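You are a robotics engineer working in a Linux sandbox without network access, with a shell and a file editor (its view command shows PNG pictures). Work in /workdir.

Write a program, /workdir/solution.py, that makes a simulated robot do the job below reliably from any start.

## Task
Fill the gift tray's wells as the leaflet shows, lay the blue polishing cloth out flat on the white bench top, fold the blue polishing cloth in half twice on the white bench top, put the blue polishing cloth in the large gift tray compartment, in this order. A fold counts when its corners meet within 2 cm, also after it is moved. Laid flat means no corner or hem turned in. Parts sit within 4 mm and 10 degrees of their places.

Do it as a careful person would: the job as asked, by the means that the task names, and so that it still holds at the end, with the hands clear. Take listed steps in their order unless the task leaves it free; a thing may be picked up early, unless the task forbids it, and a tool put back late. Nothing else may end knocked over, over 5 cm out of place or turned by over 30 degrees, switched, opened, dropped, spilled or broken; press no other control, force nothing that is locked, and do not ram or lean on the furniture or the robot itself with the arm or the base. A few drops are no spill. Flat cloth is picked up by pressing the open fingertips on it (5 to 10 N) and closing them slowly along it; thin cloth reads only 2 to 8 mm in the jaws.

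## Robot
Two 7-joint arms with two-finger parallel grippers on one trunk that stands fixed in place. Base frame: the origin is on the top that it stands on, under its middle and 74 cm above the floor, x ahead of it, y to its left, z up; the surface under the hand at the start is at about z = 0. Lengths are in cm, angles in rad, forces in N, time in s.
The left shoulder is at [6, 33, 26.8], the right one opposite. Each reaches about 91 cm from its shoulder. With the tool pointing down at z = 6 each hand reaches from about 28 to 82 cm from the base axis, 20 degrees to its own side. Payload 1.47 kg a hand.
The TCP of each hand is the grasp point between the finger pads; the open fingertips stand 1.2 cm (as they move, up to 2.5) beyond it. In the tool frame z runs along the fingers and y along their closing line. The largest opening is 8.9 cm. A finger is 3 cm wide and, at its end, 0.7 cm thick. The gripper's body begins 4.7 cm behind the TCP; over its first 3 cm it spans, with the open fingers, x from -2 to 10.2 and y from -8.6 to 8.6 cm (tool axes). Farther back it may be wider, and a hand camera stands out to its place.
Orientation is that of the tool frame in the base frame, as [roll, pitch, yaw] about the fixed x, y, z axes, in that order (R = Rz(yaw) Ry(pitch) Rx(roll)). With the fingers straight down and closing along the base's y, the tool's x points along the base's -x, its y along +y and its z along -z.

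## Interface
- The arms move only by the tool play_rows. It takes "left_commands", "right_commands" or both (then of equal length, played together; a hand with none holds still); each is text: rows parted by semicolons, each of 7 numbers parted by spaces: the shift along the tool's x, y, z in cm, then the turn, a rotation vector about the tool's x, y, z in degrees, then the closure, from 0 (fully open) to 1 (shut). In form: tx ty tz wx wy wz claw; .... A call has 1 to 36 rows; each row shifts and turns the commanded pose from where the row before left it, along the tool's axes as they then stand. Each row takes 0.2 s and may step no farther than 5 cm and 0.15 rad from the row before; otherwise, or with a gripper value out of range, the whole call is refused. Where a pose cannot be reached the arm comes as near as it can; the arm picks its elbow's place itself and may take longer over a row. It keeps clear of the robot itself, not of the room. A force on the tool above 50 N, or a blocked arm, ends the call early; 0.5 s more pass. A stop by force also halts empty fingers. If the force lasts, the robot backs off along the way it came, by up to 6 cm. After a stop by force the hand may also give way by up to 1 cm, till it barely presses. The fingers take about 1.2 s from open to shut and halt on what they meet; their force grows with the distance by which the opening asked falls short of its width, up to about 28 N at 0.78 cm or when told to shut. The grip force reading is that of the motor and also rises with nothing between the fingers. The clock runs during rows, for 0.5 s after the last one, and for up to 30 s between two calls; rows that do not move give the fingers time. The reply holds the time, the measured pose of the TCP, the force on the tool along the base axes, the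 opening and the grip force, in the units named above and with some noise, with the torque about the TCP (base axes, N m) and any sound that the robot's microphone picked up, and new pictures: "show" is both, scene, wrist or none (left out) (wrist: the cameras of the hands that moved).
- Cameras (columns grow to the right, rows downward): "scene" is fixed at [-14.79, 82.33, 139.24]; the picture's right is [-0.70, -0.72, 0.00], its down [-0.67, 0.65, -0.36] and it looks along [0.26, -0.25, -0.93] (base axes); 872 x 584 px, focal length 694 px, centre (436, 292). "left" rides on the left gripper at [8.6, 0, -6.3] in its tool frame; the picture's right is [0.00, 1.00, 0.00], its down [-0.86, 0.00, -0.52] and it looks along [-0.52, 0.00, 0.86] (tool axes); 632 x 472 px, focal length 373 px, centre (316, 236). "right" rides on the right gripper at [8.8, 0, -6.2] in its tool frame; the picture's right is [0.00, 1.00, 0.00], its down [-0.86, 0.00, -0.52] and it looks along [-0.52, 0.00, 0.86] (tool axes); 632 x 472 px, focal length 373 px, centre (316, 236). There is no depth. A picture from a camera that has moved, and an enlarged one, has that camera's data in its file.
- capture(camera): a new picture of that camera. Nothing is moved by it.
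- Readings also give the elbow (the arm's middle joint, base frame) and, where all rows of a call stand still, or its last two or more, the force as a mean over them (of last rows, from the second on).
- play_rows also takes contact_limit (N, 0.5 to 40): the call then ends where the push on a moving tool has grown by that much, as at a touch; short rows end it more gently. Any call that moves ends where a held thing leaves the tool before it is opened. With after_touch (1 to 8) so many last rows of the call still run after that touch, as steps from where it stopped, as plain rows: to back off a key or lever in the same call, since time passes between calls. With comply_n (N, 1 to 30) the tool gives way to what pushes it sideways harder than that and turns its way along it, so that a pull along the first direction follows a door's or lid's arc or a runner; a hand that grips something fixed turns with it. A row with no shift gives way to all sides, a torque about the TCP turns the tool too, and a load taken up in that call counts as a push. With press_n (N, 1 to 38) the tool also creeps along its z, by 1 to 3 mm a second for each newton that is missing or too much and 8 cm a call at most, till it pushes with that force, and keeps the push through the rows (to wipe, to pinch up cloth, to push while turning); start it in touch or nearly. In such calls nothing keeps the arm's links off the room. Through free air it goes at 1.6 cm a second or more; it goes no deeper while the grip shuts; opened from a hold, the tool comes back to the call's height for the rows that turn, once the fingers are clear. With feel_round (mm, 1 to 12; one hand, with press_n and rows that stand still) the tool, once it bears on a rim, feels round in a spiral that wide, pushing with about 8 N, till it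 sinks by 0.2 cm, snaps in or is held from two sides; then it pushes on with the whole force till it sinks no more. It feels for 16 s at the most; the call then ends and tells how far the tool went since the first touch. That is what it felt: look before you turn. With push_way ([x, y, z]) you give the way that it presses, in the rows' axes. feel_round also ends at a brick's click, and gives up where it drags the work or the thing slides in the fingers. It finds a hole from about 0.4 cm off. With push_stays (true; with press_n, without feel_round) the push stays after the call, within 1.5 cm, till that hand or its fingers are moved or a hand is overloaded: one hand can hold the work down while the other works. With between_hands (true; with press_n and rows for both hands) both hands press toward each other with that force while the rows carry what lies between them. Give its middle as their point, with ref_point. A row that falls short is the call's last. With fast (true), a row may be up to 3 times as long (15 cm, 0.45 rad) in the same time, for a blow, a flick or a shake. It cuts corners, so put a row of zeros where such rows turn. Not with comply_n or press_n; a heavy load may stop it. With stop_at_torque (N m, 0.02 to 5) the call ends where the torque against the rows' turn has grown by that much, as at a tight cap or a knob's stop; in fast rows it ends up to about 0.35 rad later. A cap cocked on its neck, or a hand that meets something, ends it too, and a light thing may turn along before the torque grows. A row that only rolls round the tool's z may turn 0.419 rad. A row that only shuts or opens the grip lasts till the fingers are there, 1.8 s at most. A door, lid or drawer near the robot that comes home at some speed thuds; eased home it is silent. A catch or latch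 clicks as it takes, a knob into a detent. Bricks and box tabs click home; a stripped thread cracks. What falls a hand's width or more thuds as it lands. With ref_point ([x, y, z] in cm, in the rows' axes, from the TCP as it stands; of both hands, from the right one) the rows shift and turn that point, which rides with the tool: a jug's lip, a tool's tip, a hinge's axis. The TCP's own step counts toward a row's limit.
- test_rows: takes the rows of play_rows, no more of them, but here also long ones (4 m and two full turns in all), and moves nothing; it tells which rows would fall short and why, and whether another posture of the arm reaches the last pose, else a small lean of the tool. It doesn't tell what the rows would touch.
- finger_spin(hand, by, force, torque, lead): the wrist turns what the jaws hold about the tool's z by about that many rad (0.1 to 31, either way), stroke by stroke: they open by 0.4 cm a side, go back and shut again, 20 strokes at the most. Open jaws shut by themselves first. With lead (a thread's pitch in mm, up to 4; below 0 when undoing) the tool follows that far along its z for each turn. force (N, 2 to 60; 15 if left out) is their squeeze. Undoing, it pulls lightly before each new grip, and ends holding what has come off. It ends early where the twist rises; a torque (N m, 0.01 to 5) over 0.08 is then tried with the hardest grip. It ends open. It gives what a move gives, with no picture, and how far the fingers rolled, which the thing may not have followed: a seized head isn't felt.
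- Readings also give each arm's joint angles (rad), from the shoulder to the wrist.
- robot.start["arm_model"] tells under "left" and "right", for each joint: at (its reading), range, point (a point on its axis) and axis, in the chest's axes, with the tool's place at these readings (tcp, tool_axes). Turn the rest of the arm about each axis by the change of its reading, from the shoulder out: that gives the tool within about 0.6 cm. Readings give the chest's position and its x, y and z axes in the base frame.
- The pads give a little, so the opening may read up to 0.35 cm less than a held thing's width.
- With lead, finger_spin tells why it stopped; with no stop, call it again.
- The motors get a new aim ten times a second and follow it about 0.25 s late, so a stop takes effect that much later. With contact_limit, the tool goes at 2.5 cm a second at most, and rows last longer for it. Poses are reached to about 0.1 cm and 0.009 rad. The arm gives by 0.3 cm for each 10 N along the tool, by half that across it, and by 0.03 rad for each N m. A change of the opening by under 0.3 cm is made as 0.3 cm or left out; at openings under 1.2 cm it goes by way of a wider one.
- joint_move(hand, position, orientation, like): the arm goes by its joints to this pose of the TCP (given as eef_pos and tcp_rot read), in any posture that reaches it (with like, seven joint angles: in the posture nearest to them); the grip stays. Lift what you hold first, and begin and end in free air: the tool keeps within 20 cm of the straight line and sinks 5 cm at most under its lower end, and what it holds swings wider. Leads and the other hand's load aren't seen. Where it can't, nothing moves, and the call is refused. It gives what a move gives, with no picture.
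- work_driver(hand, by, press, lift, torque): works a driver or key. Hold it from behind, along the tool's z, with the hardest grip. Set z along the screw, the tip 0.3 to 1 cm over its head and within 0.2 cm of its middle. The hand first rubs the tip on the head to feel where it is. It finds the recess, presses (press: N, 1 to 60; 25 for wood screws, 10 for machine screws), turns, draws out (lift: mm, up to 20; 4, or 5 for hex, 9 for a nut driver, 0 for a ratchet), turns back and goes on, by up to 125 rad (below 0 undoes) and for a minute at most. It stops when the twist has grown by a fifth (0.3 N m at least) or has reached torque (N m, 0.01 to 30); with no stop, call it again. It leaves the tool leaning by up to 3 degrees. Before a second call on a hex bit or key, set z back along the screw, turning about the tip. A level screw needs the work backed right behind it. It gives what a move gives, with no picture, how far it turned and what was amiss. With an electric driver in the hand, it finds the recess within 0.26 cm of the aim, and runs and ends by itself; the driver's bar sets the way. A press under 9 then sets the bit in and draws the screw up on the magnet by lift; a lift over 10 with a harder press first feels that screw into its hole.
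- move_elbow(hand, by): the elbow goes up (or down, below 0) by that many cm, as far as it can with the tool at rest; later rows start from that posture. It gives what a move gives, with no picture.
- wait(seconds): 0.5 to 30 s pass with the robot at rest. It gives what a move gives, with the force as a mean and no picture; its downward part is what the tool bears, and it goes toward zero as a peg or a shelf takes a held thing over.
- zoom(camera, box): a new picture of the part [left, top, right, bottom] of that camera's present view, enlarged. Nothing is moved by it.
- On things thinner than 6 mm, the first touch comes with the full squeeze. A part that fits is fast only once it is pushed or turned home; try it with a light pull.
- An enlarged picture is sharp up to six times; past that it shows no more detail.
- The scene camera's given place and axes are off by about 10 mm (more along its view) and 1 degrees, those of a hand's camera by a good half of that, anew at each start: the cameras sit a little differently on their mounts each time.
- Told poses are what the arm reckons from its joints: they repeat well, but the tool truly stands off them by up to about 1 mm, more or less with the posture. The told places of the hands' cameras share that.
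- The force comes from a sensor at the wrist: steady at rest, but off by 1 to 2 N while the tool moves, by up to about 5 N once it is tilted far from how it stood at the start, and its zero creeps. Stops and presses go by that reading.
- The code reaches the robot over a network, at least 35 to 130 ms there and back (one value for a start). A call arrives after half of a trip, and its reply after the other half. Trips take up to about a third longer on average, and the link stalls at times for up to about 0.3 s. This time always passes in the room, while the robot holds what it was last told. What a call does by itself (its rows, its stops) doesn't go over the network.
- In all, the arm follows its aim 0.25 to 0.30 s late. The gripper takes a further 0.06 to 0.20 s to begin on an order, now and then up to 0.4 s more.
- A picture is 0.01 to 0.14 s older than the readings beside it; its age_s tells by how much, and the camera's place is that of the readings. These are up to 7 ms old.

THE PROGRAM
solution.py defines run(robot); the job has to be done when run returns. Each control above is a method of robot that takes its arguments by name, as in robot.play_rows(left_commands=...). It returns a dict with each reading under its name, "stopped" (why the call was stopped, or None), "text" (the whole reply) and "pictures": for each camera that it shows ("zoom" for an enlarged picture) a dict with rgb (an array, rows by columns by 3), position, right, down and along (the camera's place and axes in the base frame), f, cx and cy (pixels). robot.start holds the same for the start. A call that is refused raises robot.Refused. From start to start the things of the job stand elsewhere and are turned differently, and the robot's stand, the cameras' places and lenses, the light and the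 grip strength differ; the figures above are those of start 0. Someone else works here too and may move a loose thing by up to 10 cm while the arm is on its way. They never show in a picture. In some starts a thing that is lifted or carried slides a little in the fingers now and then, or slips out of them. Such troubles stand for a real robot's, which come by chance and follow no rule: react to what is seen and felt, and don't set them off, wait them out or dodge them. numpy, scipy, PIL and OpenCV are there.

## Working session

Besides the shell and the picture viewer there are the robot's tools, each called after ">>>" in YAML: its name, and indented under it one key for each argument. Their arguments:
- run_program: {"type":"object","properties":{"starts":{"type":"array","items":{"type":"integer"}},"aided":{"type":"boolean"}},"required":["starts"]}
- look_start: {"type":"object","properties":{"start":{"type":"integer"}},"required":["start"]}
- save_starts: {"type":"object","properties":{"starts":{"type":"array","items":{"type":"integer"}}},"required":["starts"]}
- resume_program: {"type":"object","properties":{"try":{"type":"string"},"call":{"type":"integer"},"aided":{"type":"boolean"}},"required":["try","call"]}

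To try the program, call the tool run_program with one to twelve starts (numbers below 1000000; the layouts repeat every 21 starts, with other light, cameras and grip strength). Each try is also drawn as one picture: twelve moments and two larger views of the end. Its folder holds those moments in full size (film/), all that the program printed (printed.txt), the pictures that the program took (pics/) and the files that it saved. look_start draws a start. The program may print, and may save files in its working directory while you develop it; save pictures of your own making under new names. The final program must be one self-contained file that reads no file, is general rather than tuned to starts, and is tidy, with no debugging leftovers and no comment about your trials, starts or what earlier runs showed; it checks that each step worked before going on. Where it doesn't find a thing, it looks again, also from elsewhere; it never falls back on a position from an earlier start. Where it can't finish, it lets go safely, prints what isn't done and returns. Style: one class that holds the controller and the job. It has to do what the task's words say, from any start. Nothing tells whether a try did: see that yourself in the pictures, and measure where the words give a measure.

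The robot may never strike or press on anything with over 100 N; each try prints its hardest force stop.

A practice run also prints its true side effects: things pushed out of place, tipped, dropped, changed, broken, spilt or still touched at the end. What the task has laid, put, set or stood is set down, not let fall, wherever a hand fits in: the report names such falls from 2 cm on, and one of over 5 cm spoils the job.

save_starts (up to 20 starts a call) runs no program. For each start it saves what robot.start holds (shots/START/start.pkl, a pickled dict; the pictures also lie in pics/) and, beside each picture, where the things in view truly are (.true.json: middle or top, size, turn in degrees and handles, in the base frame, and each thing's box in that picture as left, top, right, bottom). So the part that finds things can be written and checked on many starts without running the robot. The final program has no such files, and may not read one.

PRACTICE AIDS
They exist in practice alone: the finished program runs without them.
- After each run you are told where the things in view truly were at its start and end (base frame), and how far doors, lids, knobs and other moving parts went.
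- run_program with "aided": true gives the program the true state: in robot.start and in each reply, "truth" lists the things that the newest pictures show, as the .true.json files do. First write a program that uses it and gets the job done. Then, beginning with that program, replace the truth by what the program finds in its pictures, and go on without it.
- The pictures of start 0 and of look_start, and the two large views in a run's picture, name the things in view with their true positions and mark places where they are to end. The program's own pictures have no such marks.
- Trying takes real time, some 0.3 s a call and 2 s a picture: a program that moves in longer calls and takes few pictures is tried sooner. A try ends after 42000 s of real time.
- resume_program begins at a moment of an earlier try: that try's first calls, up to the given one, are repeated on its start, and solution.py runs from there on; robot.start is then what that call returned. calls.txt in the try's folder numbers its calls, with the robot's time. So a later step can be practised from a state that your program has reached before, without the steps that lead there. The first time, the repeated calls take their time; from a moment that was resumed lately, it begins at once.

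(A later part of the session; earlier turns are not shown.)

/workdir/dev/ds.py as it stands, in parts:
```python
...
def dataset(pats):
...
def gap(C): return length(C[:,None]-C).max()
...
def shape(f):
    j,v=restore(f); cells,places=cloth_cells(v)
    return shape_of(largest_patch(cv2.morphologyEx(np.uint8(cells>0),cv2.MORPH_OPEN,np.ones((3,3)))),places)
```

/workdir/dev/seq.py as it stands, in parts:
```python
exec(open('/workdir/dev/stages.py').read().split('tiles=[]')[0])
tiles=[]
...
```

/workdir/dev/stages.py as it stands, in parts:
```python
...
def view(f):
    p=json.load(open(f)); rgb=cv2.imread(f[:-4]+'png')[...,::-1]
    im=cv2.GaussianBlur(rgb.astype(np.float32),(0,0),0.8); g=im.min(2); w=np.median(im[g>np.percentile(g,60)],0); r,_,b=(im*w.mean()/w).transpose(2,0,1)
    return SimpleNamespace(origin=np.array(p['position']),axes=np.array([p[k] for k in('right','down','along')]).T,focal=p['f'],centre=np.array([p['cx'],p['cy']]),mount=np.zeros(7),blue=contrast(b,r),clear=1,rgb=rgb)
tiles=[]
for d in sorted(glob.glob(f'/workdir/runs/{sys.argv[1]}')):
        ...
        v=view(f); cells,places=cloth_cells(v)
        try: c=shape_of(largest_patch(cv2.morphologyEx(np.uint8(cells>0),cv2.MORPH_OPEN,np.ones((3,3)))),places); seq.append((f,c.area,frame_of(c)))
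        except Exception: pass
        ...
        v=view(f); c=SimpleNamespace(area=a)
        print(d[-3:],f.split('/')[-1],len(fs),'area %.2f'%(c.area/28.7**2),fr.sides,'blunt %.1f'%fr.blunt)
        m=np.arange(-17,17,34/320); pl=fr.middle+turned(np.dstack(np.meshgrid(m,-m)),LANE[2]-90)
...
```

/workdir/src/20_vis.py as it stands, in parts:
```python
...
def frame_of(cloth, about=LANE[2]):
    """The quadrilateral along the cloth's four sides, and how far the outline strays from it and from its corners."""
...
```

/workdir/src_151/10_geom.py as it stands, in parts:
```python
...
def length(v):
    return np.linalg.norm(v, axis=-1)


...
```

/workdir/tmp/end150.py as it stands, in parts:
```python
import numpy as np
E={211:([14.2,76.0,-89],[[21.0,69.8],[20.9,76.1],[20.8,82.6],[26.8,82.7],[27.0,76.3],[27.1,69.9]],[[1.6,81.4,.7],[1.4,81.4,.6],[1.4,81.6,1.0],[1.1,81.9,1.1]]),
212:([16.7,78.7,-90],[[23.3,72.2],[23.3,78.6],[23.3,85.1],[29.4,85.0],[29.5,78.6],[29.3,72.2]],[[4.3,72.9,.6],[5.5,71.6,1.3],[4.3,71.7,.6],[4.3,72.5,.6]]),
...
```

>>> run_program:
  starts: [223,224,225,226,227,228,229,230,231,232,233,234]

```text
start 223: the program ran to its end; ended at 788 s after 396 calls; force stops 0; side effects: none; picture: runs/151_start223/film.png
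truly, at the start (base frame, cm): gift tray middle [22.8, 80.4, 1.1], turned -95.0 degrees; napkin ring middle [29.4, 58.1, 1.4], turned -91.0 degrees; thimble middle [32.0, 25.1, 1.4], turned -76.0 degrees; napkin ring middle [34.8, 64.9, 1.4], turned -70.0 degrees; pill pot middle [42.9, 38.7, 1.6], turned -109.0 degrees; polish phial middle [43.1, 45.4, 2.6], turned -81.0 degrees; brooch mount middle [11.8, 95.6, 1.3], turned -85.0 degrees; blue polishing cloth middle [19.5, 44.7, 1.6], its own corners [[13.6, 49.4, 0.1], [9.6, 43.4, 1.0], [29.2, 41.0, 0.1], [22.7, 53.4, 0.1]], 26% lying open; white bench top top [29.6, 19.2, 0.0], turned -90.0 degrees; large gift tray compartment top [16.6, 80.9, 0.4], turned -95.0 degrees; yellow t-shirt middle [19.9, -7.1, 3.2], its own corners (two of the hem, then the upper outer ends) [[12.0, -7.5, 0.1], [19.2, -6.7, 0.1], [24.8, -16.9, 0.1], [14.4, 0.6, 0.1]], the middle of its top edge [28.3, -9.3, 0.5], 20% lying open
truly, at the end (base frame, cm): gift tray middle [22.8, 80.4, 1.1], turned -95.0 degrees; napkin ring middle [28.9, 73.5, 1.9], turned -30.0 degrees; thimble middle [29.3, 79.8, 1.9], turned -92.0 degrees; napkin ring middle [29.9, 86.3, 1.9], turned -84.0 degrees; pill pot middle [35.9, 85.7, 2.1], turned 146.0 degrees; polish phial middle [35.5, 79.4, 3.1], turned -82.0 degrees; brooch mount middle [34.9, 72.9, 1.8], turned -95.0 degrees; blue polishing cloth middle [17.3, 81.5, 0.8], its own corners [[10.0, 75.1, 0.6], [10.2, 74.9, 0.6], [9.5, 75.3, 0.9], [9.5, 75.8, 1.0]], 26% lying open; large gift tray compartment top [16.6, 80.9, 0.4], turned -95.0 degrees; yellow t-shirt middle [19.9, -7.1, 3.2], its own corners (two of the hem, then the upper outer ends) [[12.0, -7.5, 0.1], [19.2, -6.7, 0.1], [24.8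, -16.9, 0.1], [14.4, 0.6, 0.1]], the middle of its top edge [28.3, -9.3, 0.5], 20% lying open; leaflet middle [52.1, 73.4, 13.3], turned -92.0 degrees

start 224: the program ran to its end; ended at 1481 s after 653 calls; force stops 0; side effects: none; picture: runs/151_start224/film.png
truly, at the start (base frame, cm): gift tray middle [14.9, 71.1, 1.1], turned -92.0 degrees; napkin ring middle [36.1, 49.4, 1.4], turned -109.0 degrees; thimble middle [30.4, 24.3, 1.4], turned -89.0 degrees; napkin ring middle [36.3, 67.4, 1.4], turned -83.0 degrees; pill pot middle [30.4, 31.7, 1.6], turned -124.0 degrees; polish phial middle [35.7, 58.0, 2.6], turned -80.0 degrees; brooch mount middle [3.9, 86.7, 1.3], turned -104.0 degrees; blue polishing cloth middle [19.5, 44.7, 1.6], its own corners [[13.7, 49.4, 0.1], [9.6, 43.4, 1.0], [29.2, 41.0, 0.1], [22.7, 53.4, 0.1]], 26% lying open; white bench top top [29.6, 19.2, 0.0], turned -90.0 degrees; large gift tray compartment top [8.7, 71.3, 0.4], turned -92.0 degrees; yellow t-shirt middle [19.9, -7.1, 3.2], its own corners (two of the hem, then the upper outer ends) [[12.0, -7.5, 0.1], [19.2, -6.7, 0.1], [24.8, -16.9, 0.1], [14.4, 0.6, 0.1]], the middle of its top edge [28.3, -9.3, 0.5], 20% lying open
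truly, at the end (base frame, cm): gift tray middle [15.0, 71.1, 1.1], turned -92.0 degrees; napkin ring middle [21.4, 64.5, 1.9], turned -124.0 degrees; thimble middle [21.6, 70.8, 1.9], turned -105.0 degrees; napkin ring middle [21.7, 77.3, 1.9], turned -99.0 degrees; pill pot middle [27.8, 77.1, 2.1], turned -124.0 degrees; polish phial middle [27.8, 70.7, 3.1], turned -79.0 degrees; brooch mount middle [27.5, 64.3, 1.8], turned -92.0 degrees; blue polishing cloth middle [9.6, 71.1, 0.9], its own corners [[2.4, 77.3, 0.7], [2.2, 77.4, 1.2], [2.2, 77.1, 1.3], [5.6, 77.1, 0.7]], 26% lying open; white bench top top [29.6, 19.2, 0.0], turned -90.0 degrees; large gift tray compartment top [8.7, 71.3, 0.4], turned -92.0 degrees; yellow t-shirt middle [19.9, -7.1, 3.2], its own corners (two of the hem, then the upper outer ends) [[12.0, -7.5, 0.1], [19.2, -6.7, 0.1], [24.8, -16.9, 0.1], [14.4, 0.6, 0.1]], the middle of its top edge [28.3, -9.3, 0.5], 20% lying open; leaflet middle [51.6, 63.0, 13.3], turned -90.0 degrees

start 225: the program ran to its end; ended at 910 s after 465 calls; force stops 0; side effects: none; picture: runs/151_start225/film.png
truly, at the start (base frame, cm): gift tray middle [16.4, 70.4, 1.1], turned -87.0 degrees; napkin ring middle [34.5, 51.3, 1.4], turned -61.0 degrees; thimble middle [36.1, 44.8, 1.4], turned -70.0 degrees; napkin ring middle [38.1, 69.9, 1.4], turned -86.0 degrees; pill pot middle [26.1, 32.1, 1.6], turned -68.0 degrees; polish phial middle [37.9, 59.2, 2.6], turned -89.0 degrees; brooch mount middle [9.2, 94.3, 1.3], turned -89.0 degrees; blue polishing cloth middle [19.5, 44.7, 1.6], its own corners [[13.7, 49.4, 0.1], [9.6, 43.4, 1.0], [29.2, 41.0, 0.1], [22.7, 53.4, 0.1]], 26% lying open; white bench top top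 [29.6, 19.2, 0.0], turned -90.0 degrees; large gift tray compartment top [10.1, 70.1, 0.4], turned -87.0 degrees; yellow t-shirt middle [19.9, -7.1, 3.2], its own corners (two of the hem, then the upper outer ends) [[12.0, -7.5, 0.1], [19.2, -6.7, 0.1], [24.8, -16.9, 0.1], [14.4, 0.6, 0.1]], the middle of its top edge [28.3, -9.3, 0.5], 20% lying open
truly, at the end (base frame, cm): gift tray middle [16.4, 70.5, 1.1], turned -87.0 degrees; napkin ring middle [22.8, 77.2, 1.9], turned -77.0 degrees; thimble middle [23.0, 70.8, 1.9], turned -71.0 degrees; napkin ring middle [23.3, 64.4, 1.9], turned -115.0 degrees; pill pot middle [28.7, 77.5, 2.1], turned -158.0 degrees; polish phial middle [29.2, 71.1, 3.1], turned -89.0 degrees; brooch mount middle [29.5, 64.7, 1.8], turned -87.0 degrees; blue polishing cloth middle [10.4, 69.9, 0.9], its own corners [[3.6, 76.2, 0.6], [4.0, 76.5, 0.6], [2.3, 75.5, 0.9], [2.7, 76.1, 1.1]], 27% lying open; white bench top top [29.6, 19.2, 0.0], turned -90.0 degrees; large gift tray compartment top [10.2, 70.2, 0.4], turned -87.0 degrees; yellow t-shirt middle [19.9, -7.1, 3.2], its own corners (two of the hem, then the upper outer ends) [[12.0, -7.5, 0.1], [19.2, -6.7, 0.1], [24.8, -16.9, 0.1], [14.4, 0.6, 0.1]], the middle of its top edge [28.3, -9.3, 0.5], 20% lying open; leaflet middle [52.1, 72.1, 13.3], turned -88.0 degrees

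start 226: the program ran to its end; ended at 1155 s after 560 calls; force stops 0; side effects: none; picture: runs/151_start226/film.png
truly, at the start (base frame, cm): gift tray middle [16.3, 73.0, 1.1], turned -93.0 degrees; napkin ring middle [37.4, 50.3, 1.4], turned -74.0 degrees; thimble middle [35.0, 39.5, 1.4], turned -111.0 degrees; napkin ring middle [25.9, 58.0, 1.4], turned -98.0 degrees; pill pot middle [29.4, 51.1, 1.6], turned -95.0 degrees; polish phial middle [38.1, 60.3, 2.6], turned -76.0 degrees; brooch mount middle [20.4, 88.4, 1.3], turned -129.0 degrees; blue polishing cloth middle [19.5, 44.7, 1.6], its own corners [[13.6, 49.4, 0.1], [9.6, 43.4, 1.0], [29.2, 41.0, 0.1], [22.7, 53.4, 0.1]], 26% lying open; white bench top top [29.6, 19.2, 0.0], turned -90.0 degrees; large gift tray compartment top [10.0, 73.3, 0.4], turned -93.0 degrees; yellow t-shirt middle [19.9, -7.1, 3.2], its own corners (two of the hem, then the upper outer ends) [[12.0, -7.5, 0.1], [19.2, -6.7, 0.1], [24.8, -16.9, 0.1], [14.4, 0.6, 0.1]], the middle of its top edge [28.3, -9.3, 0.5], 20% lying open
truly, at the end (base frame, cm): gift tray middle [16.3, 72.9, 1.1], turned -93.0 degrees; napkin ring middle [23.3, 78.9, 1.9], turned -75.0 degrees; thimble middle [22.9, 72.5, 1.9], turned -125.0 degrees; napkin ring middle [22.5, 66.1, 1.9], turned -127.0 degrees; pill pot middle [29.3, 78.6, 2.1], turned 160.0 degrees; polish phial middle [28.9, 72.2, 3.1], turned -76.0 degrees; brooch mount middle [28.6, 65.8, 1.8], turned -93.0 degrees; blue polishing cloth middle [10.2, 72.6, 0.8], its own corners [[3.5, 79.4, 1.0], [3.7, 79.6, 0.9], [4.1, 79.8, 1.8], [4.1, 80.2, 1.4]], 26% lying open; white bench top top [29.6, 19.2, 0.0], turned -90.0 degrees; large gift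 tray compartment top [10.1, 73.3, 0.4], turned -93.0 degrees; yellow t-shirt middle [19.9, -7.1, 3.2], its own corners (two of the hem, then the upper outer ends) [[12.0, -7.5, 0.1], [19.2, -6.7, 0.1], [24.8, -16.9, 0.1], [14.4, 0.6, 0.1]], the middle of its top edge [28.3, -9.3, 0.5], 20% lying open; leaflet middle [51.7, 71.3, 13.3], turned -92.0 degrees

start 227: the program ran to its end; ended at 828 s after 429 calls; force stops 0; side effects: none; picture: runs/151_start227/film.png
truly, at the start (base frame, cm): gift tray middle [15.7, 76.9, 1.1], turned -93.0 degrees; napkin ring middle [45.7, 46.1, 1.4], turned -96.0 degrees; thimble middle [33.5, 24.6, 1.4], turned -91.0 degrees; napkin ring middle [30.7, 56.6, 1.4], turned -63.0 degrees; pill pot middle [37.7, 43.9, 1.6], turned -99.0 degrees; polish phial middle [39.3, 59.9, 2.6], turned -77.0 degrees; brooch mount middle [25.5, 94.2, 1.3], turned -112.0 degrees; blue polishing cloth middle [19.5, 44.7, 1.6], its own corners [[13.7, 49.4, 0.1], [9.6, 43.4, 1.0], [29.2, 41.0, 0.1], [22.7, 53.4, 0.1]], 26% lying open; white bench top top [29.6, 19.2, 0.0], turned -90.0 degrees; large gift tray compartment top [9.5, 77.3, 0.4], turned -93.0 degrees; yellow t-shirt middle [19.9, -7.1, 3.2], its own corners (two of the hem, then the upper outer ends) [[12.0, -7.5, 0.1], [19.2, -6.7, 0.1], [24.8, -16.9, 0.1], [14.4, 0.6, 0.1]], the middle of its top edge [28.3, -9.3, 0.5], 20% lying open
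truly, at the end (base frame, cm): gift tray middle [15.8, 76.9, 1.1], turned -93.0 degrees; napkin ring middle [22.1, 70.2, 1.9], turned -95.0 degrees; thimble middle [22.4, 76.5, 1.9], turned -106.0 degrees; napkin ring middle [22.9, 83.0, 1.9], turned -78.0 degrees; pill pot middle [28.9, 82.7, 2.1], turned 156.0 degrees; polish phial middle [28.6, 76.3, 3.1], turned -76.0 degrees; brooch mount middle [28.1, 69.9, 1.8], turned -93.0 degrees; blue polishing cloth middle [9.7, 78.0, 0.8], its own corners [[3.1, 71.2, 0.6], [2.8, 71.6, 0.6], [3.0, 70.8, 1.3], [3.2, 70.9, 1.2]], 25% lying open; white bench top top [29.6, 19.2, 0.0], turned -90.0 degrees; large gift tray compartment top [9.6, 77.3, 0.4], turned -93.0 degrees; yellow t-shirt middle [19.9, -7.1, 3.2], its own corners (two of the hem, then the upper outer ends) [[12.0, -7.5, 0.1], [19.2, -6.7, 0.1], [24.8, -16.9, 0.1], [14.4, 0.6, 0.1]], the middle of its top edge [28.3, -9.3, 0.5], 20% lying open; leaflet middle [52.7, 74.1, 13.3], turned -91.0 degrees

start 228: the program ran to its end; ended at 2344 s after 1094 calls; force stops 0; side effects: none; picture: runs/151_start228/film.png
truly, at the start (base frame, cm): gift tray middle [14.7, 68.6, 1.1], turned -81.0 degrees; napkin ring middle [48.5, 38.5, 1.4], turned -78.0 degrees; thimble middle [37.7, 27.0, 1.4], turned -66.0 degrees; napkin ring middle [36.2, 68.7, 1.4], turned -73.0 degrees; pill pot middle [38.9, 44.3, 1.6], turned -122.0 degrees; polish phial middle [30.5, 49.9, 2.6], turned -78.0 degrees; brooch mount middle [13.7, 90.0, 1.3], turned -102.0 degrees; blue polishing cloth middle [19.5, 44.7, 1.6], its own corners [[13.7, 49.4, 0.1], [9.6, 43.4, 1.0], [29.2, 41.0, 0.1], [22.7, 53.4, 0.1]], 26% lying open; white bench top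 top [29.6, 19.2, 0.0], turned -90.0 degrees; large gift tray compartment top [8.5, 67.6, 0.4], turned -81.0 degrees; yellow t-shirt middle [19.9, -7.1, 3.2], its own corners (two of the hem, then the upper outer ends) [[12.0, -7.5, 0.1], [19.2, -6.7, 0.1], [24.8, -16.9, 0.1], [14.4, 0.6, 0.1]], the middle of its top edge [28.3, -9.3, 0.5], 20% lying open
truly, at the end (base frame, cm): gift tray middle [14.8, 68.6, 1.1], turned -81.0 degrees; napkin ring middle [22.3, 63.3, 1.9], turned -16.0 degrees; thimble middle [21.4, 69.7, 1.9], turned -70.0 degrees; napkin ring middle [20.3, 76.0, 1.9], turned -103.0 degrees; pill pot middle [26.3, 77.0, 2.1], turned 179.0 degrees; polish phial middle [27.3, 70.6, 3.1], turned -63.0 degrees; brooch mount middle [28.4, 64.3, 1.8], turned -81.0 degrees; blue polishing cloth middle [9.6, 67.3, 0.9], its own corners [[2.1, 73.2, 0.6], [2.4, 72.8, 0.6], [1.4, 73.2, 1.2], [1.3, 73.1, 1.1]], 27% lying open; large gift tray compartment top [8.6, 67.7, 0.4], turned -81.0 degrees; yellow t-shirt middle [19.9, -7.1, 3.2], its own corners (two of the hem, then the upper outer ends) [[12.0, -7.5, 0.1], [19.2, -6.7, 0.1], [24.8, -16.9, 0.1], [14.4, 0.6, 0.1]], the middle of its top edge [28.3, -9.3, 0.5], 20% lying open; leaflet middle [50.6, 73.0, 13.3], turned -89.0 degrees

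start 229: the program ran to its end; ended at 716 s after 378 calls; force stops 0; side effects: none; picture: runs/151_start229/film.png
truly, at the start (base frame, cm): gift tray middle [13.9, 77.6, 1.1], turned -82.0 degrees; napkin ring middle [33.3, 50.1, 1.4], turned -52.0 degrees; thimble middle [39.2, 33.8, 1.4], turned -88.0 degrees; napkin ring middle [39.6, 66.6, 1.4], turned -102.0 degrees; pill pot middle [33.7, 42.8, 1.6], turned -66.0 degrees; polish phial middle [32.5, 59.2, 2.6], turned -78.0 degrees; brooch mount middle [19.9, 95.6, 1.3], turned -92.0 degrees; blue polishing cloth middle [19.5, 44.7, 1.6], its own corners [[13.7, 49.4, 0.1], [9.6, 43.4, 1.0], [29.2, 41.0, 0.1], [22.7, 53.4, 0.1]], 26% lying open; white bench top top [29.6, 19.2, 0.0], turned -90.0 degrees; large gift tray compartment top [7.7, 76.7, 0.4], turned -82.0 degrees; yellow t-shirt middle [19.9, -7.1, 3.2], its own corners (two of the hem, then the upper outer ends) [[12.0, -7.5, 0.1], [19.2, -6.7, 0.1], [24.8, -16.9, 0.1], [14.4, 0.6, 0.1]], the middle of its top edge [28.3, -9.3, 0.5], 20% lying open
truly, at the end (base frame, cm): gift tray middle [13.9, 77.6, 1.1], turned -82.0 degrees; napkin ring middle [19.4, 84.9, 1.9], turned -68.0 degrees; thimble middle [20.4, 78.5, 1.9], turned -88.0 degrees; napkin ring middle [21.5, 72.3, 1.9], turned -87.0 degrees; pill pot middle [25.5, 85.9, 2.1], turned -126.0 degrees; polish phial middle [26.5, 79.4, 3.1], turned -77.0 degrees; brooch mount middle [27.3, 73.1, 1.8], turned -82.0 degrees; blue polishing cloth middle [8.0, 76.7, 0.9], its own corners [[0.0, 82.4, 0.6], [0.9, 82.6, 0.6], [-0.3, 82.0, 1.5], [-0.2, 81.9, 1.4]], 26% lying open; large gift tray compartment top [7.7, 76.7, 0.4], turned -82.0 degrees; yellow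 t-shirt middle [19.9, -7.1, 3.2], its own corners (two of the hem, then the upper outer ends) [[12.0, -7.5, 0.1], [19.2, -6.7, 0.1], [24.8, -16.9, 0.1], [14.4, 0.6, 0.1]], the middle of its top edge [28.3, -9.3, 0.5], 20% lying open; leaflet middle [53.1, 68.0, 13.3], turned -90.0 degrees

start 230: the program ran to its end; ended at 797 s after 411 calls; force stops 0; side effects: none; picture: runs/151_start230/film.png
truly, at the start (base frame, cm): gift tray middle [17.0, 71.0, 1.1], turned -91.0 degrees; napkin ring middle [44.6, 38.6, 1.4], turned -110.0 degrees; thimble middle [30.4, 31.5, 1.4], turned -62.0 degrees; napkin ring middle [38.3, 68.0, 1.4], turned -80.0 degrees; pill pot middle [34.0, 41.2, 1.6], turned -107.0 degrees; polish phial middle [31.7, 53.7, 2.6], turned -107.0 degrees; brooch mount middle [21.5, 89.5, 1.3], turned -82.0 degrees; blue polishing cloth middle [19.5, 44.7, 1.6], its own corners [[13.7, 49.4, 0.1], [9.6, 43.4, 1.0], [29.2, 41.0, 0.1], [22.7, 53.4, 0.1]], 26% lying open; white bench top top [29.6, 19.2, 0.0], turned -90.0 degrees; large gift tray compartment top [10.8, 71.0, 0.4], turned -91.0 degrees; yellow t-shirt middle [19.9, -7.1, 3.2], its own corners (two of the hem, then the upper outer ends) [[12.0, -7.5, 0.1], [19.2, -6.7, 0.1], [24.8, -16.9, 0.1], [14.4, 0.6, 0.1]], the middle of its top edge [28.3, -9.3, 0.5], 20% lying open
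truly, at the end (base frame, cm): gift tray middle [17.1, 70.9, 1.1], turned -91.0 degrees; napkin ring middle [23.6, 64.5, 1.9], turned -124.0 degrees; thimble middle [23.6, 70.8, 1.9], turned -77.0 degrees; napkin ring middle [23.8, 77.3, 1.9], turned 160.0 degrees; pill pot middle [29.9, 77.2, 2.1], turned 179.0 degrees; polish phial middle [29.8, 70.8, 3.1], turned -108.0 degrees; brooch mount middle [29.6, 64.4, 1.8], turned -91.0 degrees; blue polishing cloth middle [11.3, 70.8, 0.8], its own corners [[4.1, 77.2, 0.7], [4.5, 77.4, 0.7], [4.5, 77.5, 1.5], [4.1, 77.3, 0.6]], 27% lying open; white bench top top [29.6, 19.2, 0.0], turned -90.0 degrees; large gift tray compartment top [10.8, 71.0, 0.4], turned -91.0 degrees; yellow t-shirt middle [19.9, -7.1, 3.2], its own corners (two of the hem, then the upper outer ends) [[12.0, -7.5, 0.1], [19.2, -6.7, 0.1], [24.8, -16.9, 0.1], [14.4, 0.6, 0.1]], the middle of its top edge [28.3, -9.3, 0.5], 20% lying open; leaflet middle [52.1, 75.0, 13.3], turned -89.0 degrees

start 231: the program ran to its end; ended at 811 s after 408 calls; force stops 0; side effects: none; picture: runs/151_start231/film.png
truly, at the start (base frame, cm): gift tray middle [23.1, 80.3, 1.1], turned -88.0 degrees; napkin ring middle [45.9, 43.6, 1.4], turned -110.0 degrees; thimble middle [36.8, 26.2, 1.4], turned -66.0 degrees; napkin ring middle [30.1, 62.7, 1.4], turned -126.0 degrees; pill pot middle [29.4, 32.3, 1.6], turned -116.0 degrees; polish phial middle [34.5, 46.4, 2.6], turned -54.0 degrees; brooch mount middle [10.3, 95.4, 1.3], turned -62.0 degrees; blue polishing cloth middle [19.5, 44.7, 1.6], its own corners [[13.7, 49.4, 0.1], [9.6, 43.4, 1.0], [29.2, 41.0, 0.1], [22.7, 53.4, 0.1]], 26% lying open; white bench top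 top [29.6, 19.2, 0.0], turned -90.0 degrees; large gift tray compartment top [16.8, 80.1, 0.4], turned -88.0 degrees; yellow t-shirt middle [19.9, -7.1, 3.2], its own corners (two of the hem, then the upper outer ends) [[12.0, -7.5, 0.1], [19.2, -6.7, 0.1], [24.8, -16.9, 0.1], [14.4, 0.6, 0.1]], the middle of its top edge [28.3, -9.3, 0.5], 20% lying open
truly, at the end (base frame, cm): gift tray middle [23.2, 80.3, 1.1], turned -88.0 degrees; napkin ring middle [30.0, 74.1, 1.9], turned -109.0 degrees; thimble middle [29.8, 80.5, 1.9], turned -65.0 degrees; napkin ring middle [29.7, 87.0, 1.9], turned -142.0 degrees; pill pot middle [35.7, 87.1, 2.1], turned -116.0 degrees; polish phial middle [35.9, 80.8, 3.1], turned -54.0 degrees; brooch mount middle [36.1, 74.4, 1.8], turned -89.0 degrees; blue polishing cloth middle [17.2, 81.2, 0.9], its own corners [[12.0, 73.3, 0.6], [11.8, 73.5, 0.6], [11.0, 73.4, 1.2], [11.2, 73.7, 1.1]], 26% lying open; white bench top top [29.6, 19.2, 0.0], turned -90.0 degrees; large gift tray compartment top [17.0, 80.1, 0.4], turned -88.0 degrees; yellow t-shirt middle [19.9, -7.1, 3.2], its own corners (two of the hem, then the upper outer ends) [[12.0, -7.5, 0.1], [19.2, -6.7, 0.1], [24.8, -16.9, 0.1], [14.4, 0.6, 0.1]], the middle of its top edge [28.3, -9.3, 0.5], 20% lying open; leaflet middle [52.0, 72.0, 13.3], turned -88.0 degrees

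start 232: the program ran to its end; ended at 2284 s after 1080 calls; force stops 0; side effects: none; picture: runs/151_start232/film.png
truly, at the start (base frame, cm): gift tray middle [14.2, 76.0, 1.1], turned -89.0 degrees; napkin ring middle [31.1, 48.4, 1.4], turned -72.0 degrees; thimble middle [28.2, 27.5, 1.4], turned -91.0 degrees; napkin ring middle [27.9, 58.0, 1.4], turned -84.0 degrees; pill pot middle [35.2, 41.5, 1.6], turned -100.0 degrees; polish phial middle [37.7, 49.7, 2.6], turned -80.0 degrees; brooch mount middle [17.9, 93.6, 1.3], turned -98.0 degrees; blue polishing cloth middle [19.5, 44.7, 1.6], its own corners [[13.6, 49.4, 0.1], [9.6, 43.4, 1.0], [29.2, 41.0, 0.1], [22.7, 53.4, 0.1]], 26% lying open; white bench top top [29.6, 19.2, 0.0], turned -90.0 degrees; large gift tray compartment top [8.0, 75.9, 0.4], turned -89.0 degrees; yellow t-shirt middle [19.9, -7.1, 3.2], its own corners (two of the hem, then the upper outer ends) [[12.0, -7.5, 0.1], [19.2, -6.7, 0.1], [24.8, -16.9, 0.1], [14.4, 0.6, 0.1]], the middle of its top edge [28.3, -9.3, 0.5], 20% lying open
truly, at the end (base frame, cm): gift tray middle [14.2, 76.0, 1.1], turned -89.0 degrees; napkin ring middle [20.9, 69.8, 1.9], turned -74.0 degrees; thimble middle [20.8, 76.1, 1.9], turned -36.0 degrees; napkin ring middle [20.7, 82.5, 1.9], turned -99.0 degrees; pill pot middle [26.8, 82.7, 2.1], turned 29.0 degrees; polish phial middle [26.9, 76.3, 3.1], turned -80.0 degrees; brooch mount middle [27.0, 69.8, 1.8], turned -89.0 degrees; blue polishing cloth middle [8.3, 75.6, 0.8], its own corners [[0.9, 81.9, 0.9], [1.0, 81.7, 0.6], [1.4, 82.0, 1.2], [1.7, 82.3, 1.2]], 26% lying open; large gift tray compartment top [8.0, 75.9, 0.4], turned -89.0 degrees; yellow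 t-shirt middle [19.9, -7.1, 3.2], its own corners (two of the hem, then the upper outer ends) [[12.0, -7.5, 0.1], [19.2, -6.7, 0.1], [24.8, -16.9, 0.1], [14.4, 0.6, 0.1]], the middle of its top edge [28.3, -9.3, 0.5], 20% lying open; leaflet middle [52.2, 75.8, 13.3], turned -93.0 degrees

start 233: the program ran to its end; ended at 1082 s after 502 calls; force stops 0; side effects: none; picture: runs/151_start233/film.png
truly, at the start (base frame, cm): gift tray middle [16.7, 78.7, 1.1], turned -90.0 degrees; napkin ring middle [36.6, 51.2, 1.4], turned -115.0 degrees; thimble middle [41.9, 33.0, 1.4], turned -81.0 degrees; napkin ring middle [31.8, 61.0, 1.4], turned -109.0 degrees; pill pot middle [33.7, 41.7, 1.6], turned -77.0 degrees; polish phial middle [24.8, 63.9, 2.6], turned -66.0 degrees; brooch mount middle [17.0, 93.6, 1.3], turned -89.0 degrees; blue polishing cloth middle [19.5, 44.7, 1.6], its own corners [[13.7, 49.4, 0.1], [9.6, 43.4, 1.0], [29.2, 41.0, 0.1], [22.7, 53.4, 0.1]], 26% lying open; white bench top top [29.6, 19.2, 0.0], turned -90.0 degrees; large gift tray compartment top [10.5, 78.7, 0.4], turned -90.0 degrees; yellow t-shirt middle [19.9, -7.1, 3.2], its own corners (two of the hem, then the upper outer ends) [[12.0, -7.5, 0.1], [19.2, -6.7, 0.1], [24.8, -16.9, 0.1], [14.4, 0.6, 0.1]], the middle of its top edge [28.3, -9.3, 0.5], 20% lying open
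truly, at the end (base frame, cm): gift tray middle [16.7, 78.7, 1.1], turned -90.0 degrees; napkin ring middle [23.3, 72.3, 1.9], turned -115.0 degrees; thimble middle [23.3, 78.7, 1.9], turned -96.0 degrees; napkin ring middle [23.4, 85.1, 1.9], turned -124.0 degrees; pill pot middle [29.5, 85.0, 2.1], turned -167.0 degrees; polish phial middle [29.5, 78.6, 3.1], turned -66.0 degrees; brooch mount middle [29.5, 72.3, 1.8], turned -90.0 degrees; blue polishing cloth middle [10.8, 79.4, 0.8], its own corners [[4.7, 71.9, 1.0], [5.0, 72.1, 0.9], [4.2, 72.6, 1.0], [3.9, 72.2, 0.6]], 26% lying open; white bench top top [29.6, 19.2, 0.0], turned -90.0 degrees; large gift tray compartment top [10.5, 78.7, 0.4], turned -90.0 degrees; yellow t-shirt middle [19.9, -7.1, 3.2], its own corners (two of the hem, then the upper outer ends) [[12.0, -7.5, 0.1], [19.2, -6.7, 0.1], [24.8, -16.9, 0.1], [14.4, 0.6, 0.1]], the middle of its top edge [28.3, -9.3, 0.5], 20% lying open; leaflet middle [51.7, 72.5, 13.3], turned -93.0 degrees

start 234: the program ran to its end; ended at 1019 s after 499 calls; force stops 0; side effects: none; picture: runs/151_start234/film.png
truly, at the start (base frame, cm): gift tray middle [24.7, 80.4, 1.1], turned -92.0 degrees; napkin ring middle [38.4, 51.7, 1.4], turned -97.0 degrees; thimble middle [38.3, 28.3, 1.4], turned -91.0 degrees; napkin ring middle [34.8, 64.1, 1.4], turned -72.0 degrees; pill pot middle [27.7, 32.4, 1.6], turned -110.0 degrees; polish phial middle [28.1, 52.6, 2.6], turned -91.0 degrees; brooch mount middle [4.1, 95.1, 1.3], turned -110.0 degrees; blue polishing cloth middle [19.5, 44.7, 1.6], its own corners [[13.7, 49.4, 0.1], [9.6, 43.4, 1.0], [29.2, 41.0, 0.1], [22.7, 53.4, 0.1]], 26% lying open; white bench top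 top [29.6, 19.2, 0.0], turned -90.0 degrees; large gift tray compartment top [18.5, 80.6, 0.4], turned -92.0 degrees; yellow t-shirt middle [19.9, -7.1, 3.2], its own corners (two of the hem, then the upper outer ends) [[12.0, -7.5, 0.1], [19.2, -6.7, 0.1], [24.8, -16.9, 0.1], [14.4, 0.6, 0.1]], the middle of its top edge [28.3, -9.3, 0.5], 20% lying open
truly, at the end (base frame, cm): gift tray middle [24.8, 80.3, 1.1], turned -92.0 degrees; napkin ring middle [31.2, 73.7, 1.9], turned -126.0 degrees; thimble middle [31.5, 80.1, 1.9], turned -106.0 degrees; napkin ring middle [31.7, 86.6, 1.9], turned -86.0 degrees; pill pot middle [37.8, 86.3, 2.1], turned -96.0 degrees; polish phial middle [37.5, 79.9, 3.1], turned -90.0 degrees; brooch mount middle [37.4, 73.5, 1.8], turned -92.0 degrees; blue polishing cloth middle [19.1, 81.4, 1.0], its own corners [[12.7, 74.1, 0.6], [12.8, 74.7, 0.6], [12.5, 74.6, 1.4], [11.9, 74.6, 1.3]], 25% lying open; large gift tray compartment top [18.6, 80.5, 0.4], turned -92.0 degrees; yellow t-shirt middle [19.9, -7.1, 3.2], its own corners (two of the hem, then the upper outer ends) [[12.0, -7.5, 0.1], [19.2, -6.7, 0.1], [24.8, -16.9, 0.1], [14.4, 0.6, 0.1]], the middle of its top edge [28.3, -9.3, 0.5], 20% lying open; leaflet middle [53.0, 70.0, 13.3], turned -90.0 degrees
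```

```bash
cd /workdir; cat runs/151_*/printed.txt; python3 - <<'EOF'
s=open('tmp/end150.py').read()
E='''E={223:([22.8,80.4,-95],[[28.9,73.5],[29.3,79.8],[29.9,86.3],[35.9,85.7],[35.5,79.4],[34.9,72.9]],[[10.0,75.1,.6],[10.2,74.9,.6],[9.5,75.3,.9],[9.5,75.8,1.0]]),
224:([15.0,71.1,-92],[[21.4,64.5],[21.6,70.8],[21.7,77.3],[27.8,77.1],[27.8,70.7],[27.5,64.3]],[[2.4,77.3,.7],[2.2,77.4,1.2],[2.2,77.1,1.3],[5.6,77.1,.7]]),
225:([16.4,70.5,-87],[[22.8,77.2],[23.0,70.8],[23.3,64.4],[28.7,77.5],[29.2,71.1],[29.5,64.7]],[[3.6,76.2,.6],[4.0,76.5,.6],[2.3,75.5,.9],[2.7,76.1,1.1]]),
226:([16.3,72.9,-93],[[23.3,78.9],[22.9,72.5],[22.5,66.1],[29.3,78.6],[28.9,72.2],[28.6,65.8]],[[3.5,79.4,1.0],[3.7,79.6,.9],[4.1,79.8,1.8],[4.1,80.2,1.4]]),
227:([15.8,76.9,-93],[[22.1,70.2],[22.4,76.5],[22.9,83.0],[28.9,82.7],[28.6,76.3],[28.1,69.9]],[[3.1,71.2,.6],[2.8,71.6,.6],[3.0,70.8,1.3],[3.2,70.9,1.2]]),
228:([14.8,68.6,-81],[[22.3,63.3],[21.4,69.7],[20.3,76.0],[26.3,77.0],[27.3,70.6],[28.4,64.3]],[[2.1,73.2,.6],[2.4,72.8,.6],[1.4,73.2,1.2],[1.3,73.1,1.1]]),
229:([13.9,77.6,-82],[[19.4,84.9],[20.4,78.5],[21.5,72.3],[25.5,85.9],[26.5,79.4],[27.3,73.1]],[[0,82.4,.6],[.9,82.6,.6],[-.3,82.0,1.5],[-.2,81.9,1.4]]),
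230:([17.1,70.9,-91],[[23.6,64.5],[23.6,70.8],[23.8,77.3],[29.9,77.2],[29.8,70.8],[29.6,64.4]],[[4.1,77.2,.7],[4.5,77.4,.7],[4.5,77.5,1.5],[4.1,77.3,.6]]),
231:([23.2,80.3,-88],[[30.0,74.1],[29.8,80.5],[29.7,87.0],[35.7,87.1],[35.9,80.8],[36.1,74.4]],[[12.0,73.3,.6],[11.8,73.5,.6],[11.0,73.4,1.2],[11.2,73.7,1.1]]),
232:([14.2,76.0,-89],[[20.9,69.8],[20.8,76.1],[20.7,82.5],[26.8,82.7],[26.9,76.3],[27.0,69.8]],[[.9,81.9,.9],[1.0,81.7,.6],[1.4,82.0,1.2],[1.7,82.3,1.2]]),
233:([16.7,78.7,-90],[[23.3,72.3],[23.3,78.7],[23.4,85.1],[29.5,85.0],[29.5,78.6],[29.5,72.3]],[[4.7,71.9,1.0],[5.0,72.1,.9],[4.2,72.6,1.0],[3.9,72.2,.6]]),
234:([24.8,80.3,-92],[[31.2,73.7],[31.5,80.1],[31.7,86.6],[37.8,86.3],[37.5,79.9],[37.4,73.5]],[[12.7,74.1,.6],[12.8,74.7,.6],[12.5,74.6,1.4],[11.9,74.6,1.3]])}
'''
exec('import numpy as np\n'+E+s[s.index('W=np'):])
EOF
python3 dev/stages.py '151_*' | grep begun; ls runs/151_start224/pics | grep png | tail -22 | tr '\n' ' '
```

```text
223 part off 0.12 gap 1.21
224 part off 0.12 gap 3.45
225 part off 0.15 gap 1.99
226 part off 0.09 gap 1.08
227 part off 0.18 gap 1.08
228 part off 0.11 gap 1.24
229 part off 0.21 gap 1.62
230 part off 0.15 gap 1.00
231 part off 0.15 gap 1.17
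232 part off 0.08 gap 1.10
233 part off 0.14 gap 1.14
234 part off 0.16 gap 1.17
223 folds begun 1
224 folds begun 1
225 folds begun 1
226 folds begun 1
227 folds begun 1
228 folds begun 2
229 folds begun 1
230 folds begun 1
231 folds begun 1
232 folds begun 1
233 folds begun 1
234 folds begun 1
573_left.png 576_left.png 581_left.png 587_left.png 590_left.png 596_left.png 600_left.png 605_left.png 619_left.png 630_left.png 640_left.png 658_left.png 662_left.png 666_left.png 669_left.png 672_left.png 681_left.png 692_left.png 705_left.png 708_left.png 711_left.png 716_left.png 
```

View /workdir/tmp/a.png

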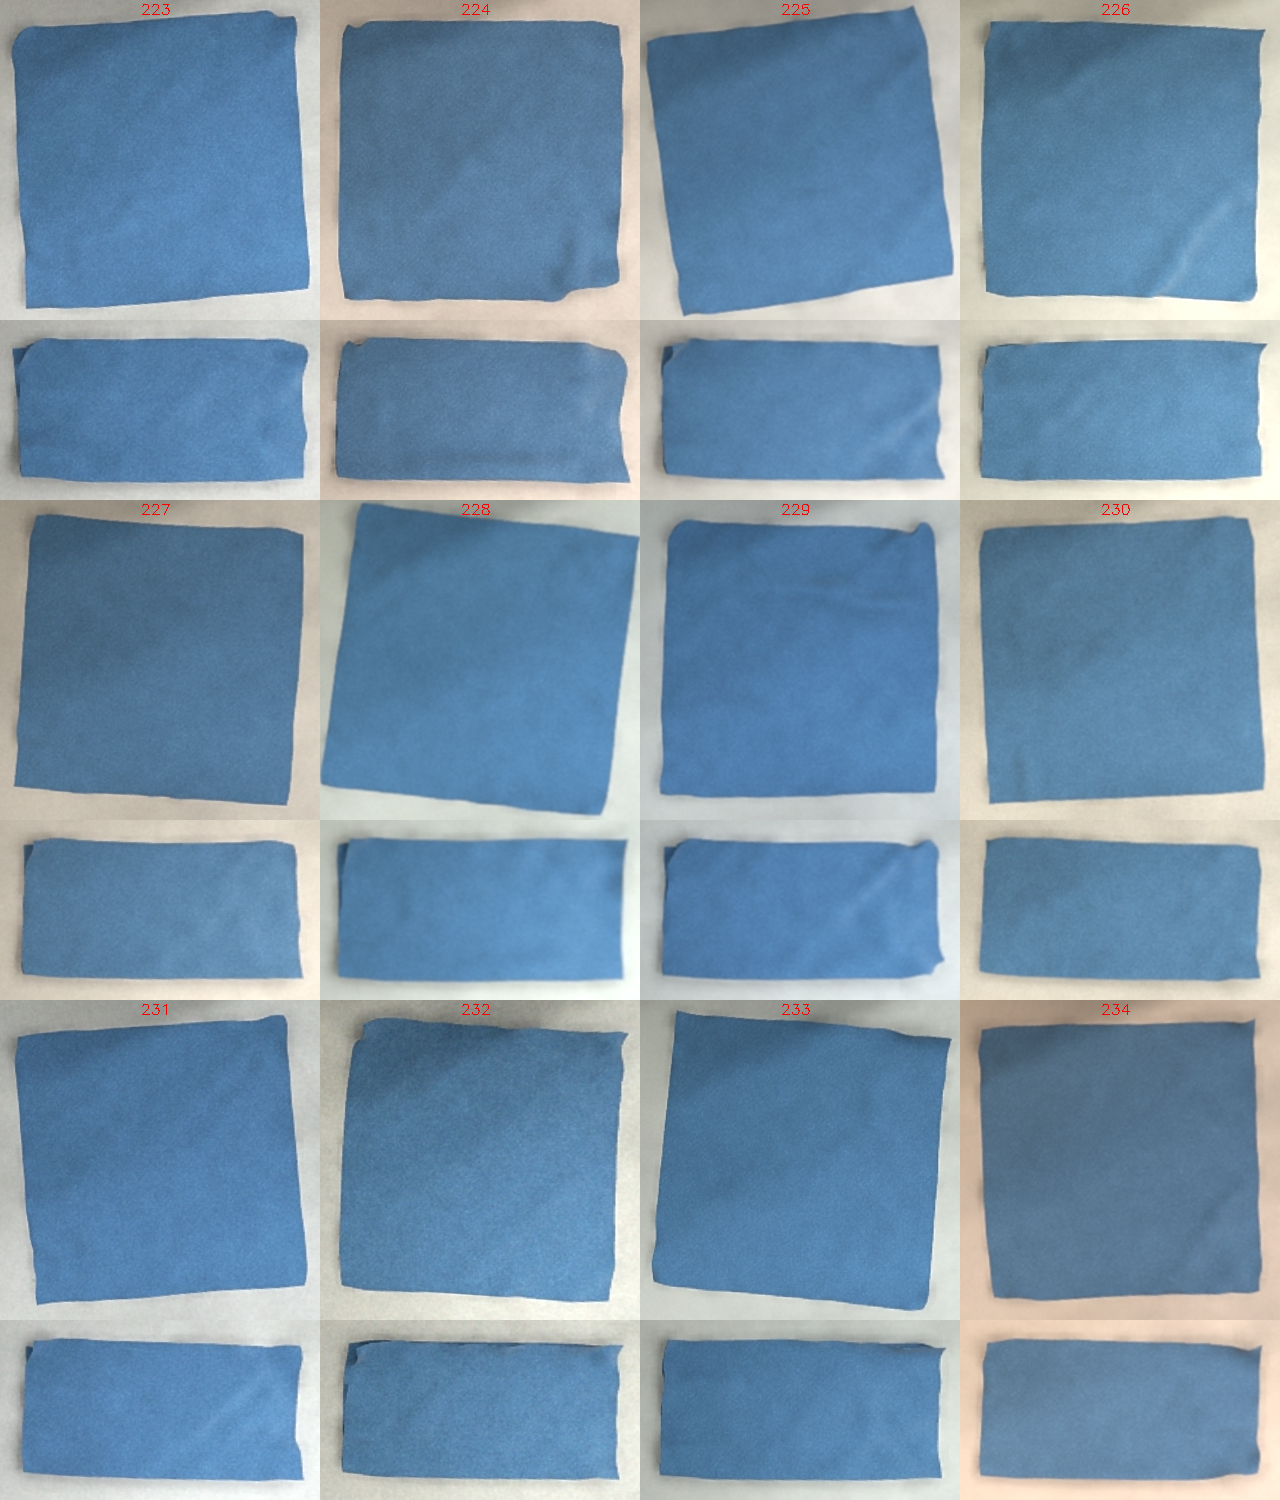

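```bash
cd /workdir && cat > tmp/t49.py <<'EOF'
exec(open('/workdir/dev/stages.py').read().split('tiles=[]')[0])
T=[]
for n in (581,587,590,596,600,605,619,630,640,658,662,672,681,692,716):
    f=f'runs/151_start224/pics/{n}_left.json'; v=view(f); t=cv2.resize(v.rgb[...,::-1],None,fx=.48,fy=.48); cv2.putText(t,str(n),(4,16),0,.6,(0,0,255),2); T.append(t)
cv2.imwrite('tmp/a.png',np.vstack([np.hstack(T[i:i+5]) for i in (0,5,10)]))
EOF
python3 tmp/t49.py; python3 dev/stages.py '151_start224' | tail -2; python3 tmp/t49.py; cat tmp/t45.py
```

```text
224 605_left.json 20 area 1.05 [29.79 29.33 29.51 29.42] blunt 1.6
224 619_left.json 20 area 0.54 [30.22 14.4  30.23 14.94] blunt 1.2
exec(open('/workdir/dev/ds.py').read())
np.set_printoptions(precision=1,floatmode='fixed',sign=' ')
def K(c): return length(c[1,:2]-c[3,:2])-length(c[0,:2]-c[2,:2])
rows=[]
for r in dataset(['136_*','146_*','147_*']):
    if not hasattr(r,'edge1'): continue
    L=open(r.flat_f[:-r.flat_f[::-1].index('/')]+'log.txt').read().split('\n'); n=int(r.flat_f.split('/c')[-1][:-4])
    caps=[(int(l.split()[0][1:]),l) for l in L if ' cap ' in l and int(l.split()[0][1:])<=n]
    m=[c for c,l in caps if 'square_up' not in l][-1]; f0=r.flat_f.rsplit('/',1)[0]+'/c%03d.pkl'%m
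    C0=np.array([t for t in load(f0)['truth'] if 'polishing' in t['name']][0]['own_corners'])[r.order]
    a,b=frame_of(shape(f0)),frame_of(shape(r.flat_f))
    e=r.edge1
    rows.append((r.par,K(b.corners),f'{r.name:8}{r.par} k {K(a.corners):4.1f}->{K(b.corners):4.1f} true {K(C0):4.1f}->{K(r.flat):4.1f} {"SQ" if m!=n else "  "} h{b.heading:4.0f} sides{b.sides} R{(e[0]-e[1])[:2]} L{(e[3]-e[2])[:2]}'))
for x in sorted(rows): print(x[2])
```

View /workdir/tmp/a.png

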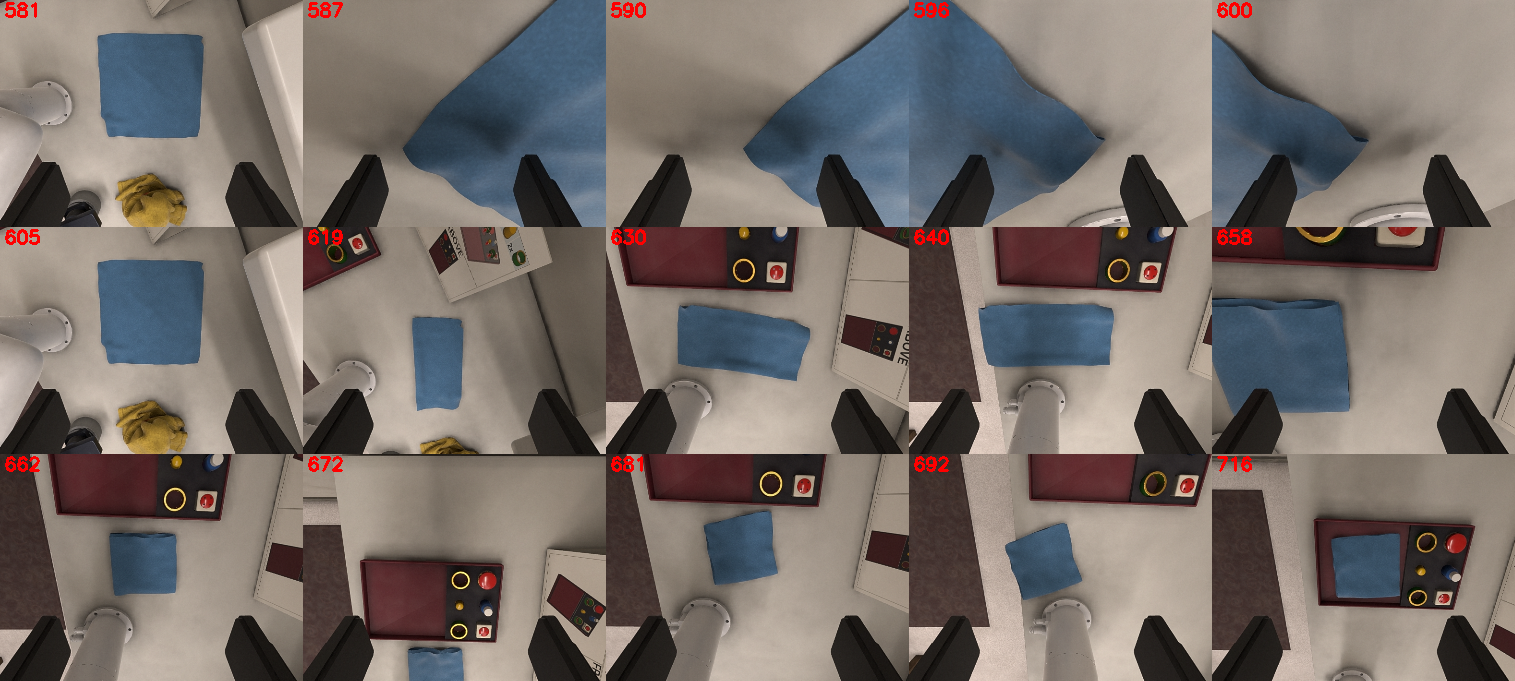

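```bash
cd /workdir && cat > tmp/t50.py <<'EOF'
exec(open('/workdir/dev/ds.py').read())
np.set_printoptions(precision=1,floatmode='fixed',sign=' ')
rows=[]
for r in dataset(['1[2-4]?_*']):
    if not hasattr(r,'laid'): continue
    c=shape(r.flat_f); f=frame_of(c); b=length(c.outline-f.corners[:,None]).min(1)
    rows.append((b[2:].max(),r.name,r.par,b,f.stray,length((r.laid[0]-r.laid[1])[:2]),length((r.laid[3]-r.laid[2])[:2]),gap(r.tray) if hasattr(r,'tray') else -1))
for x in sorted(rows,key=lambda x:-x[0])[:16]: print('%.2f %s %s %s stray %.1f offR %.1f offL %.1f end %.1f'%x)
print(len(rows))
EOF
python3 tmp/t50.py; sed -i "s/'blunt %.1f'%fr.blunt)/'blunt',fr.b)/; s/seq.append((f,c.area,frame_of(c)))/seq.append((f,c.area,frame_of(c))); seq[-1][2].b=length(c.outline-seq[-1][2].corners[:,None]).min(1)/" dev/stages.py; python3 dev/stages.py '15[01]_*' | grep -v "begun\|area 0.[45]" | cut -c1-4,60-
```

```text
1.63 146_118 shsh [ 0.2  0.2  1.6  0.7] stray 1.6 offR 2.7 offL 3.3 end -1.0
1.42 149_140 hshs [ 0.6  0.7  0.6  1.4] stray 1.4 offR 0.4 offL 2.3 end 2.3
1.28 149_145 shsh [ 0.4  0.1  0.2  1.3] stray 1.3 offR 8.5 offL 3.1 end 18.3
1.04 147_124 shsh [ 1.5  0.4  1.0  0.5] stray 1.5 offR 1.2 offL 2.0 end 1.2
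0.95 147_132 shsh [ 0.1  0.5  0.9  0.7] stray 0.9 offR 1.5 offL 1.4 end 1.1
0.90 129_97 shsh [ 0.7  0.7  0.3  0.9] stray 0.9 offR 0.8 offL 1.5 end -1.0
0.90 149_137 shsh [ 0.7  0.4  0.5  0.9] stray 0.9 offR 1.0 offL 0.4 end 1.0
0.88 149_139 shsh [ 0.5  0.5  0.2  0.9] stray 0.9 offR 0.2 offL 0.8 end 0.9
0.88 147_124 hshs [ 0.3  0.4  0.2  0.9] stray 0.9 offR 3.2 offL 2.0 end -1.0
0.86 131_97 shsh [ 0.8  0.5  0.3  0.9] stray 0.9 offR 0.7 offL 1.3 end 2.0
0.82 136_108 shsh [ 1.3  0.7  0.2  0.8] stray 1.3 offR 0.1 offL 1.0 end 1.5
0.79 128_97 shsh [ 0.9  0.3  0.4  0.8] stray 0.9 offR 0.8 offL 2.1 end -1.0
0.77 147_130 shsh [ 0.5  0.5  0.8  0.2] stray 0.8 offR 1.8 offL 1.0 end 2.5
0.76 147_125 hshs [ 0.1  1.0  0.8  0.2] stray 1.0 offR 3.2 offL 1.7 end 3.3
0.75 147_126 shsh [ 0.5  0.2  0.3  0.8] stray 0.8 offR 0.9 offL 0.9 end 0.9
0.75 149_141 shsh [ 0.6  0.2  0.3  0.7] stray 0.7 offR 0.4 offL 1.3 end 0.7
65
211 nt [0.41 0.66 0.27 0.74]
212 lunt [0.63 0.12 0.51 0.49]
213 lunt [0.13 0.4  0.64 0.6 ]
214 unt [0.33 0.76 0.39 0.94]
215 nt [0.17 0.62 0.22 0.29]
216 unt [0.54 0.76 0.79 0.56]
217 nt [0.64 0.95 0.44 0.38]
218 nt [0.78 0.25 0.22 0.28]
219 nt [0.75 0.68 0.31 0.5 ]
220 unt [0.39 0.05 0.43 0.8 ]
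221 unt [0.11 0.4  0.36 0.42]
222 unt [0.46 0.36 0.3  0.59]
223 nt [0.69 0.77 0.23 0.47]
224 unt [0.77 0.85 1.59 0.89]
225 nt [0.48 0.71 0.27 0.61]
226 unt [0.68 0.03 0.21 0.76]
227 nt [0.4  0.64 0.34 0.2 ]
228 lunt [0.12 0.28 0.54 0.27]
229 nt [0.76 0.73 0.16 0.65]
230 nt [0.64 0.45 0.38 0.22]
231 nt [0.63 0.07 0.37 0.19]
232 lunt [1.43 0.17 0.49 0.64]
233 unt [0.02 0.44 0.56 0.59]
234 unt [0.58 0.06 0.29 0.79]
```

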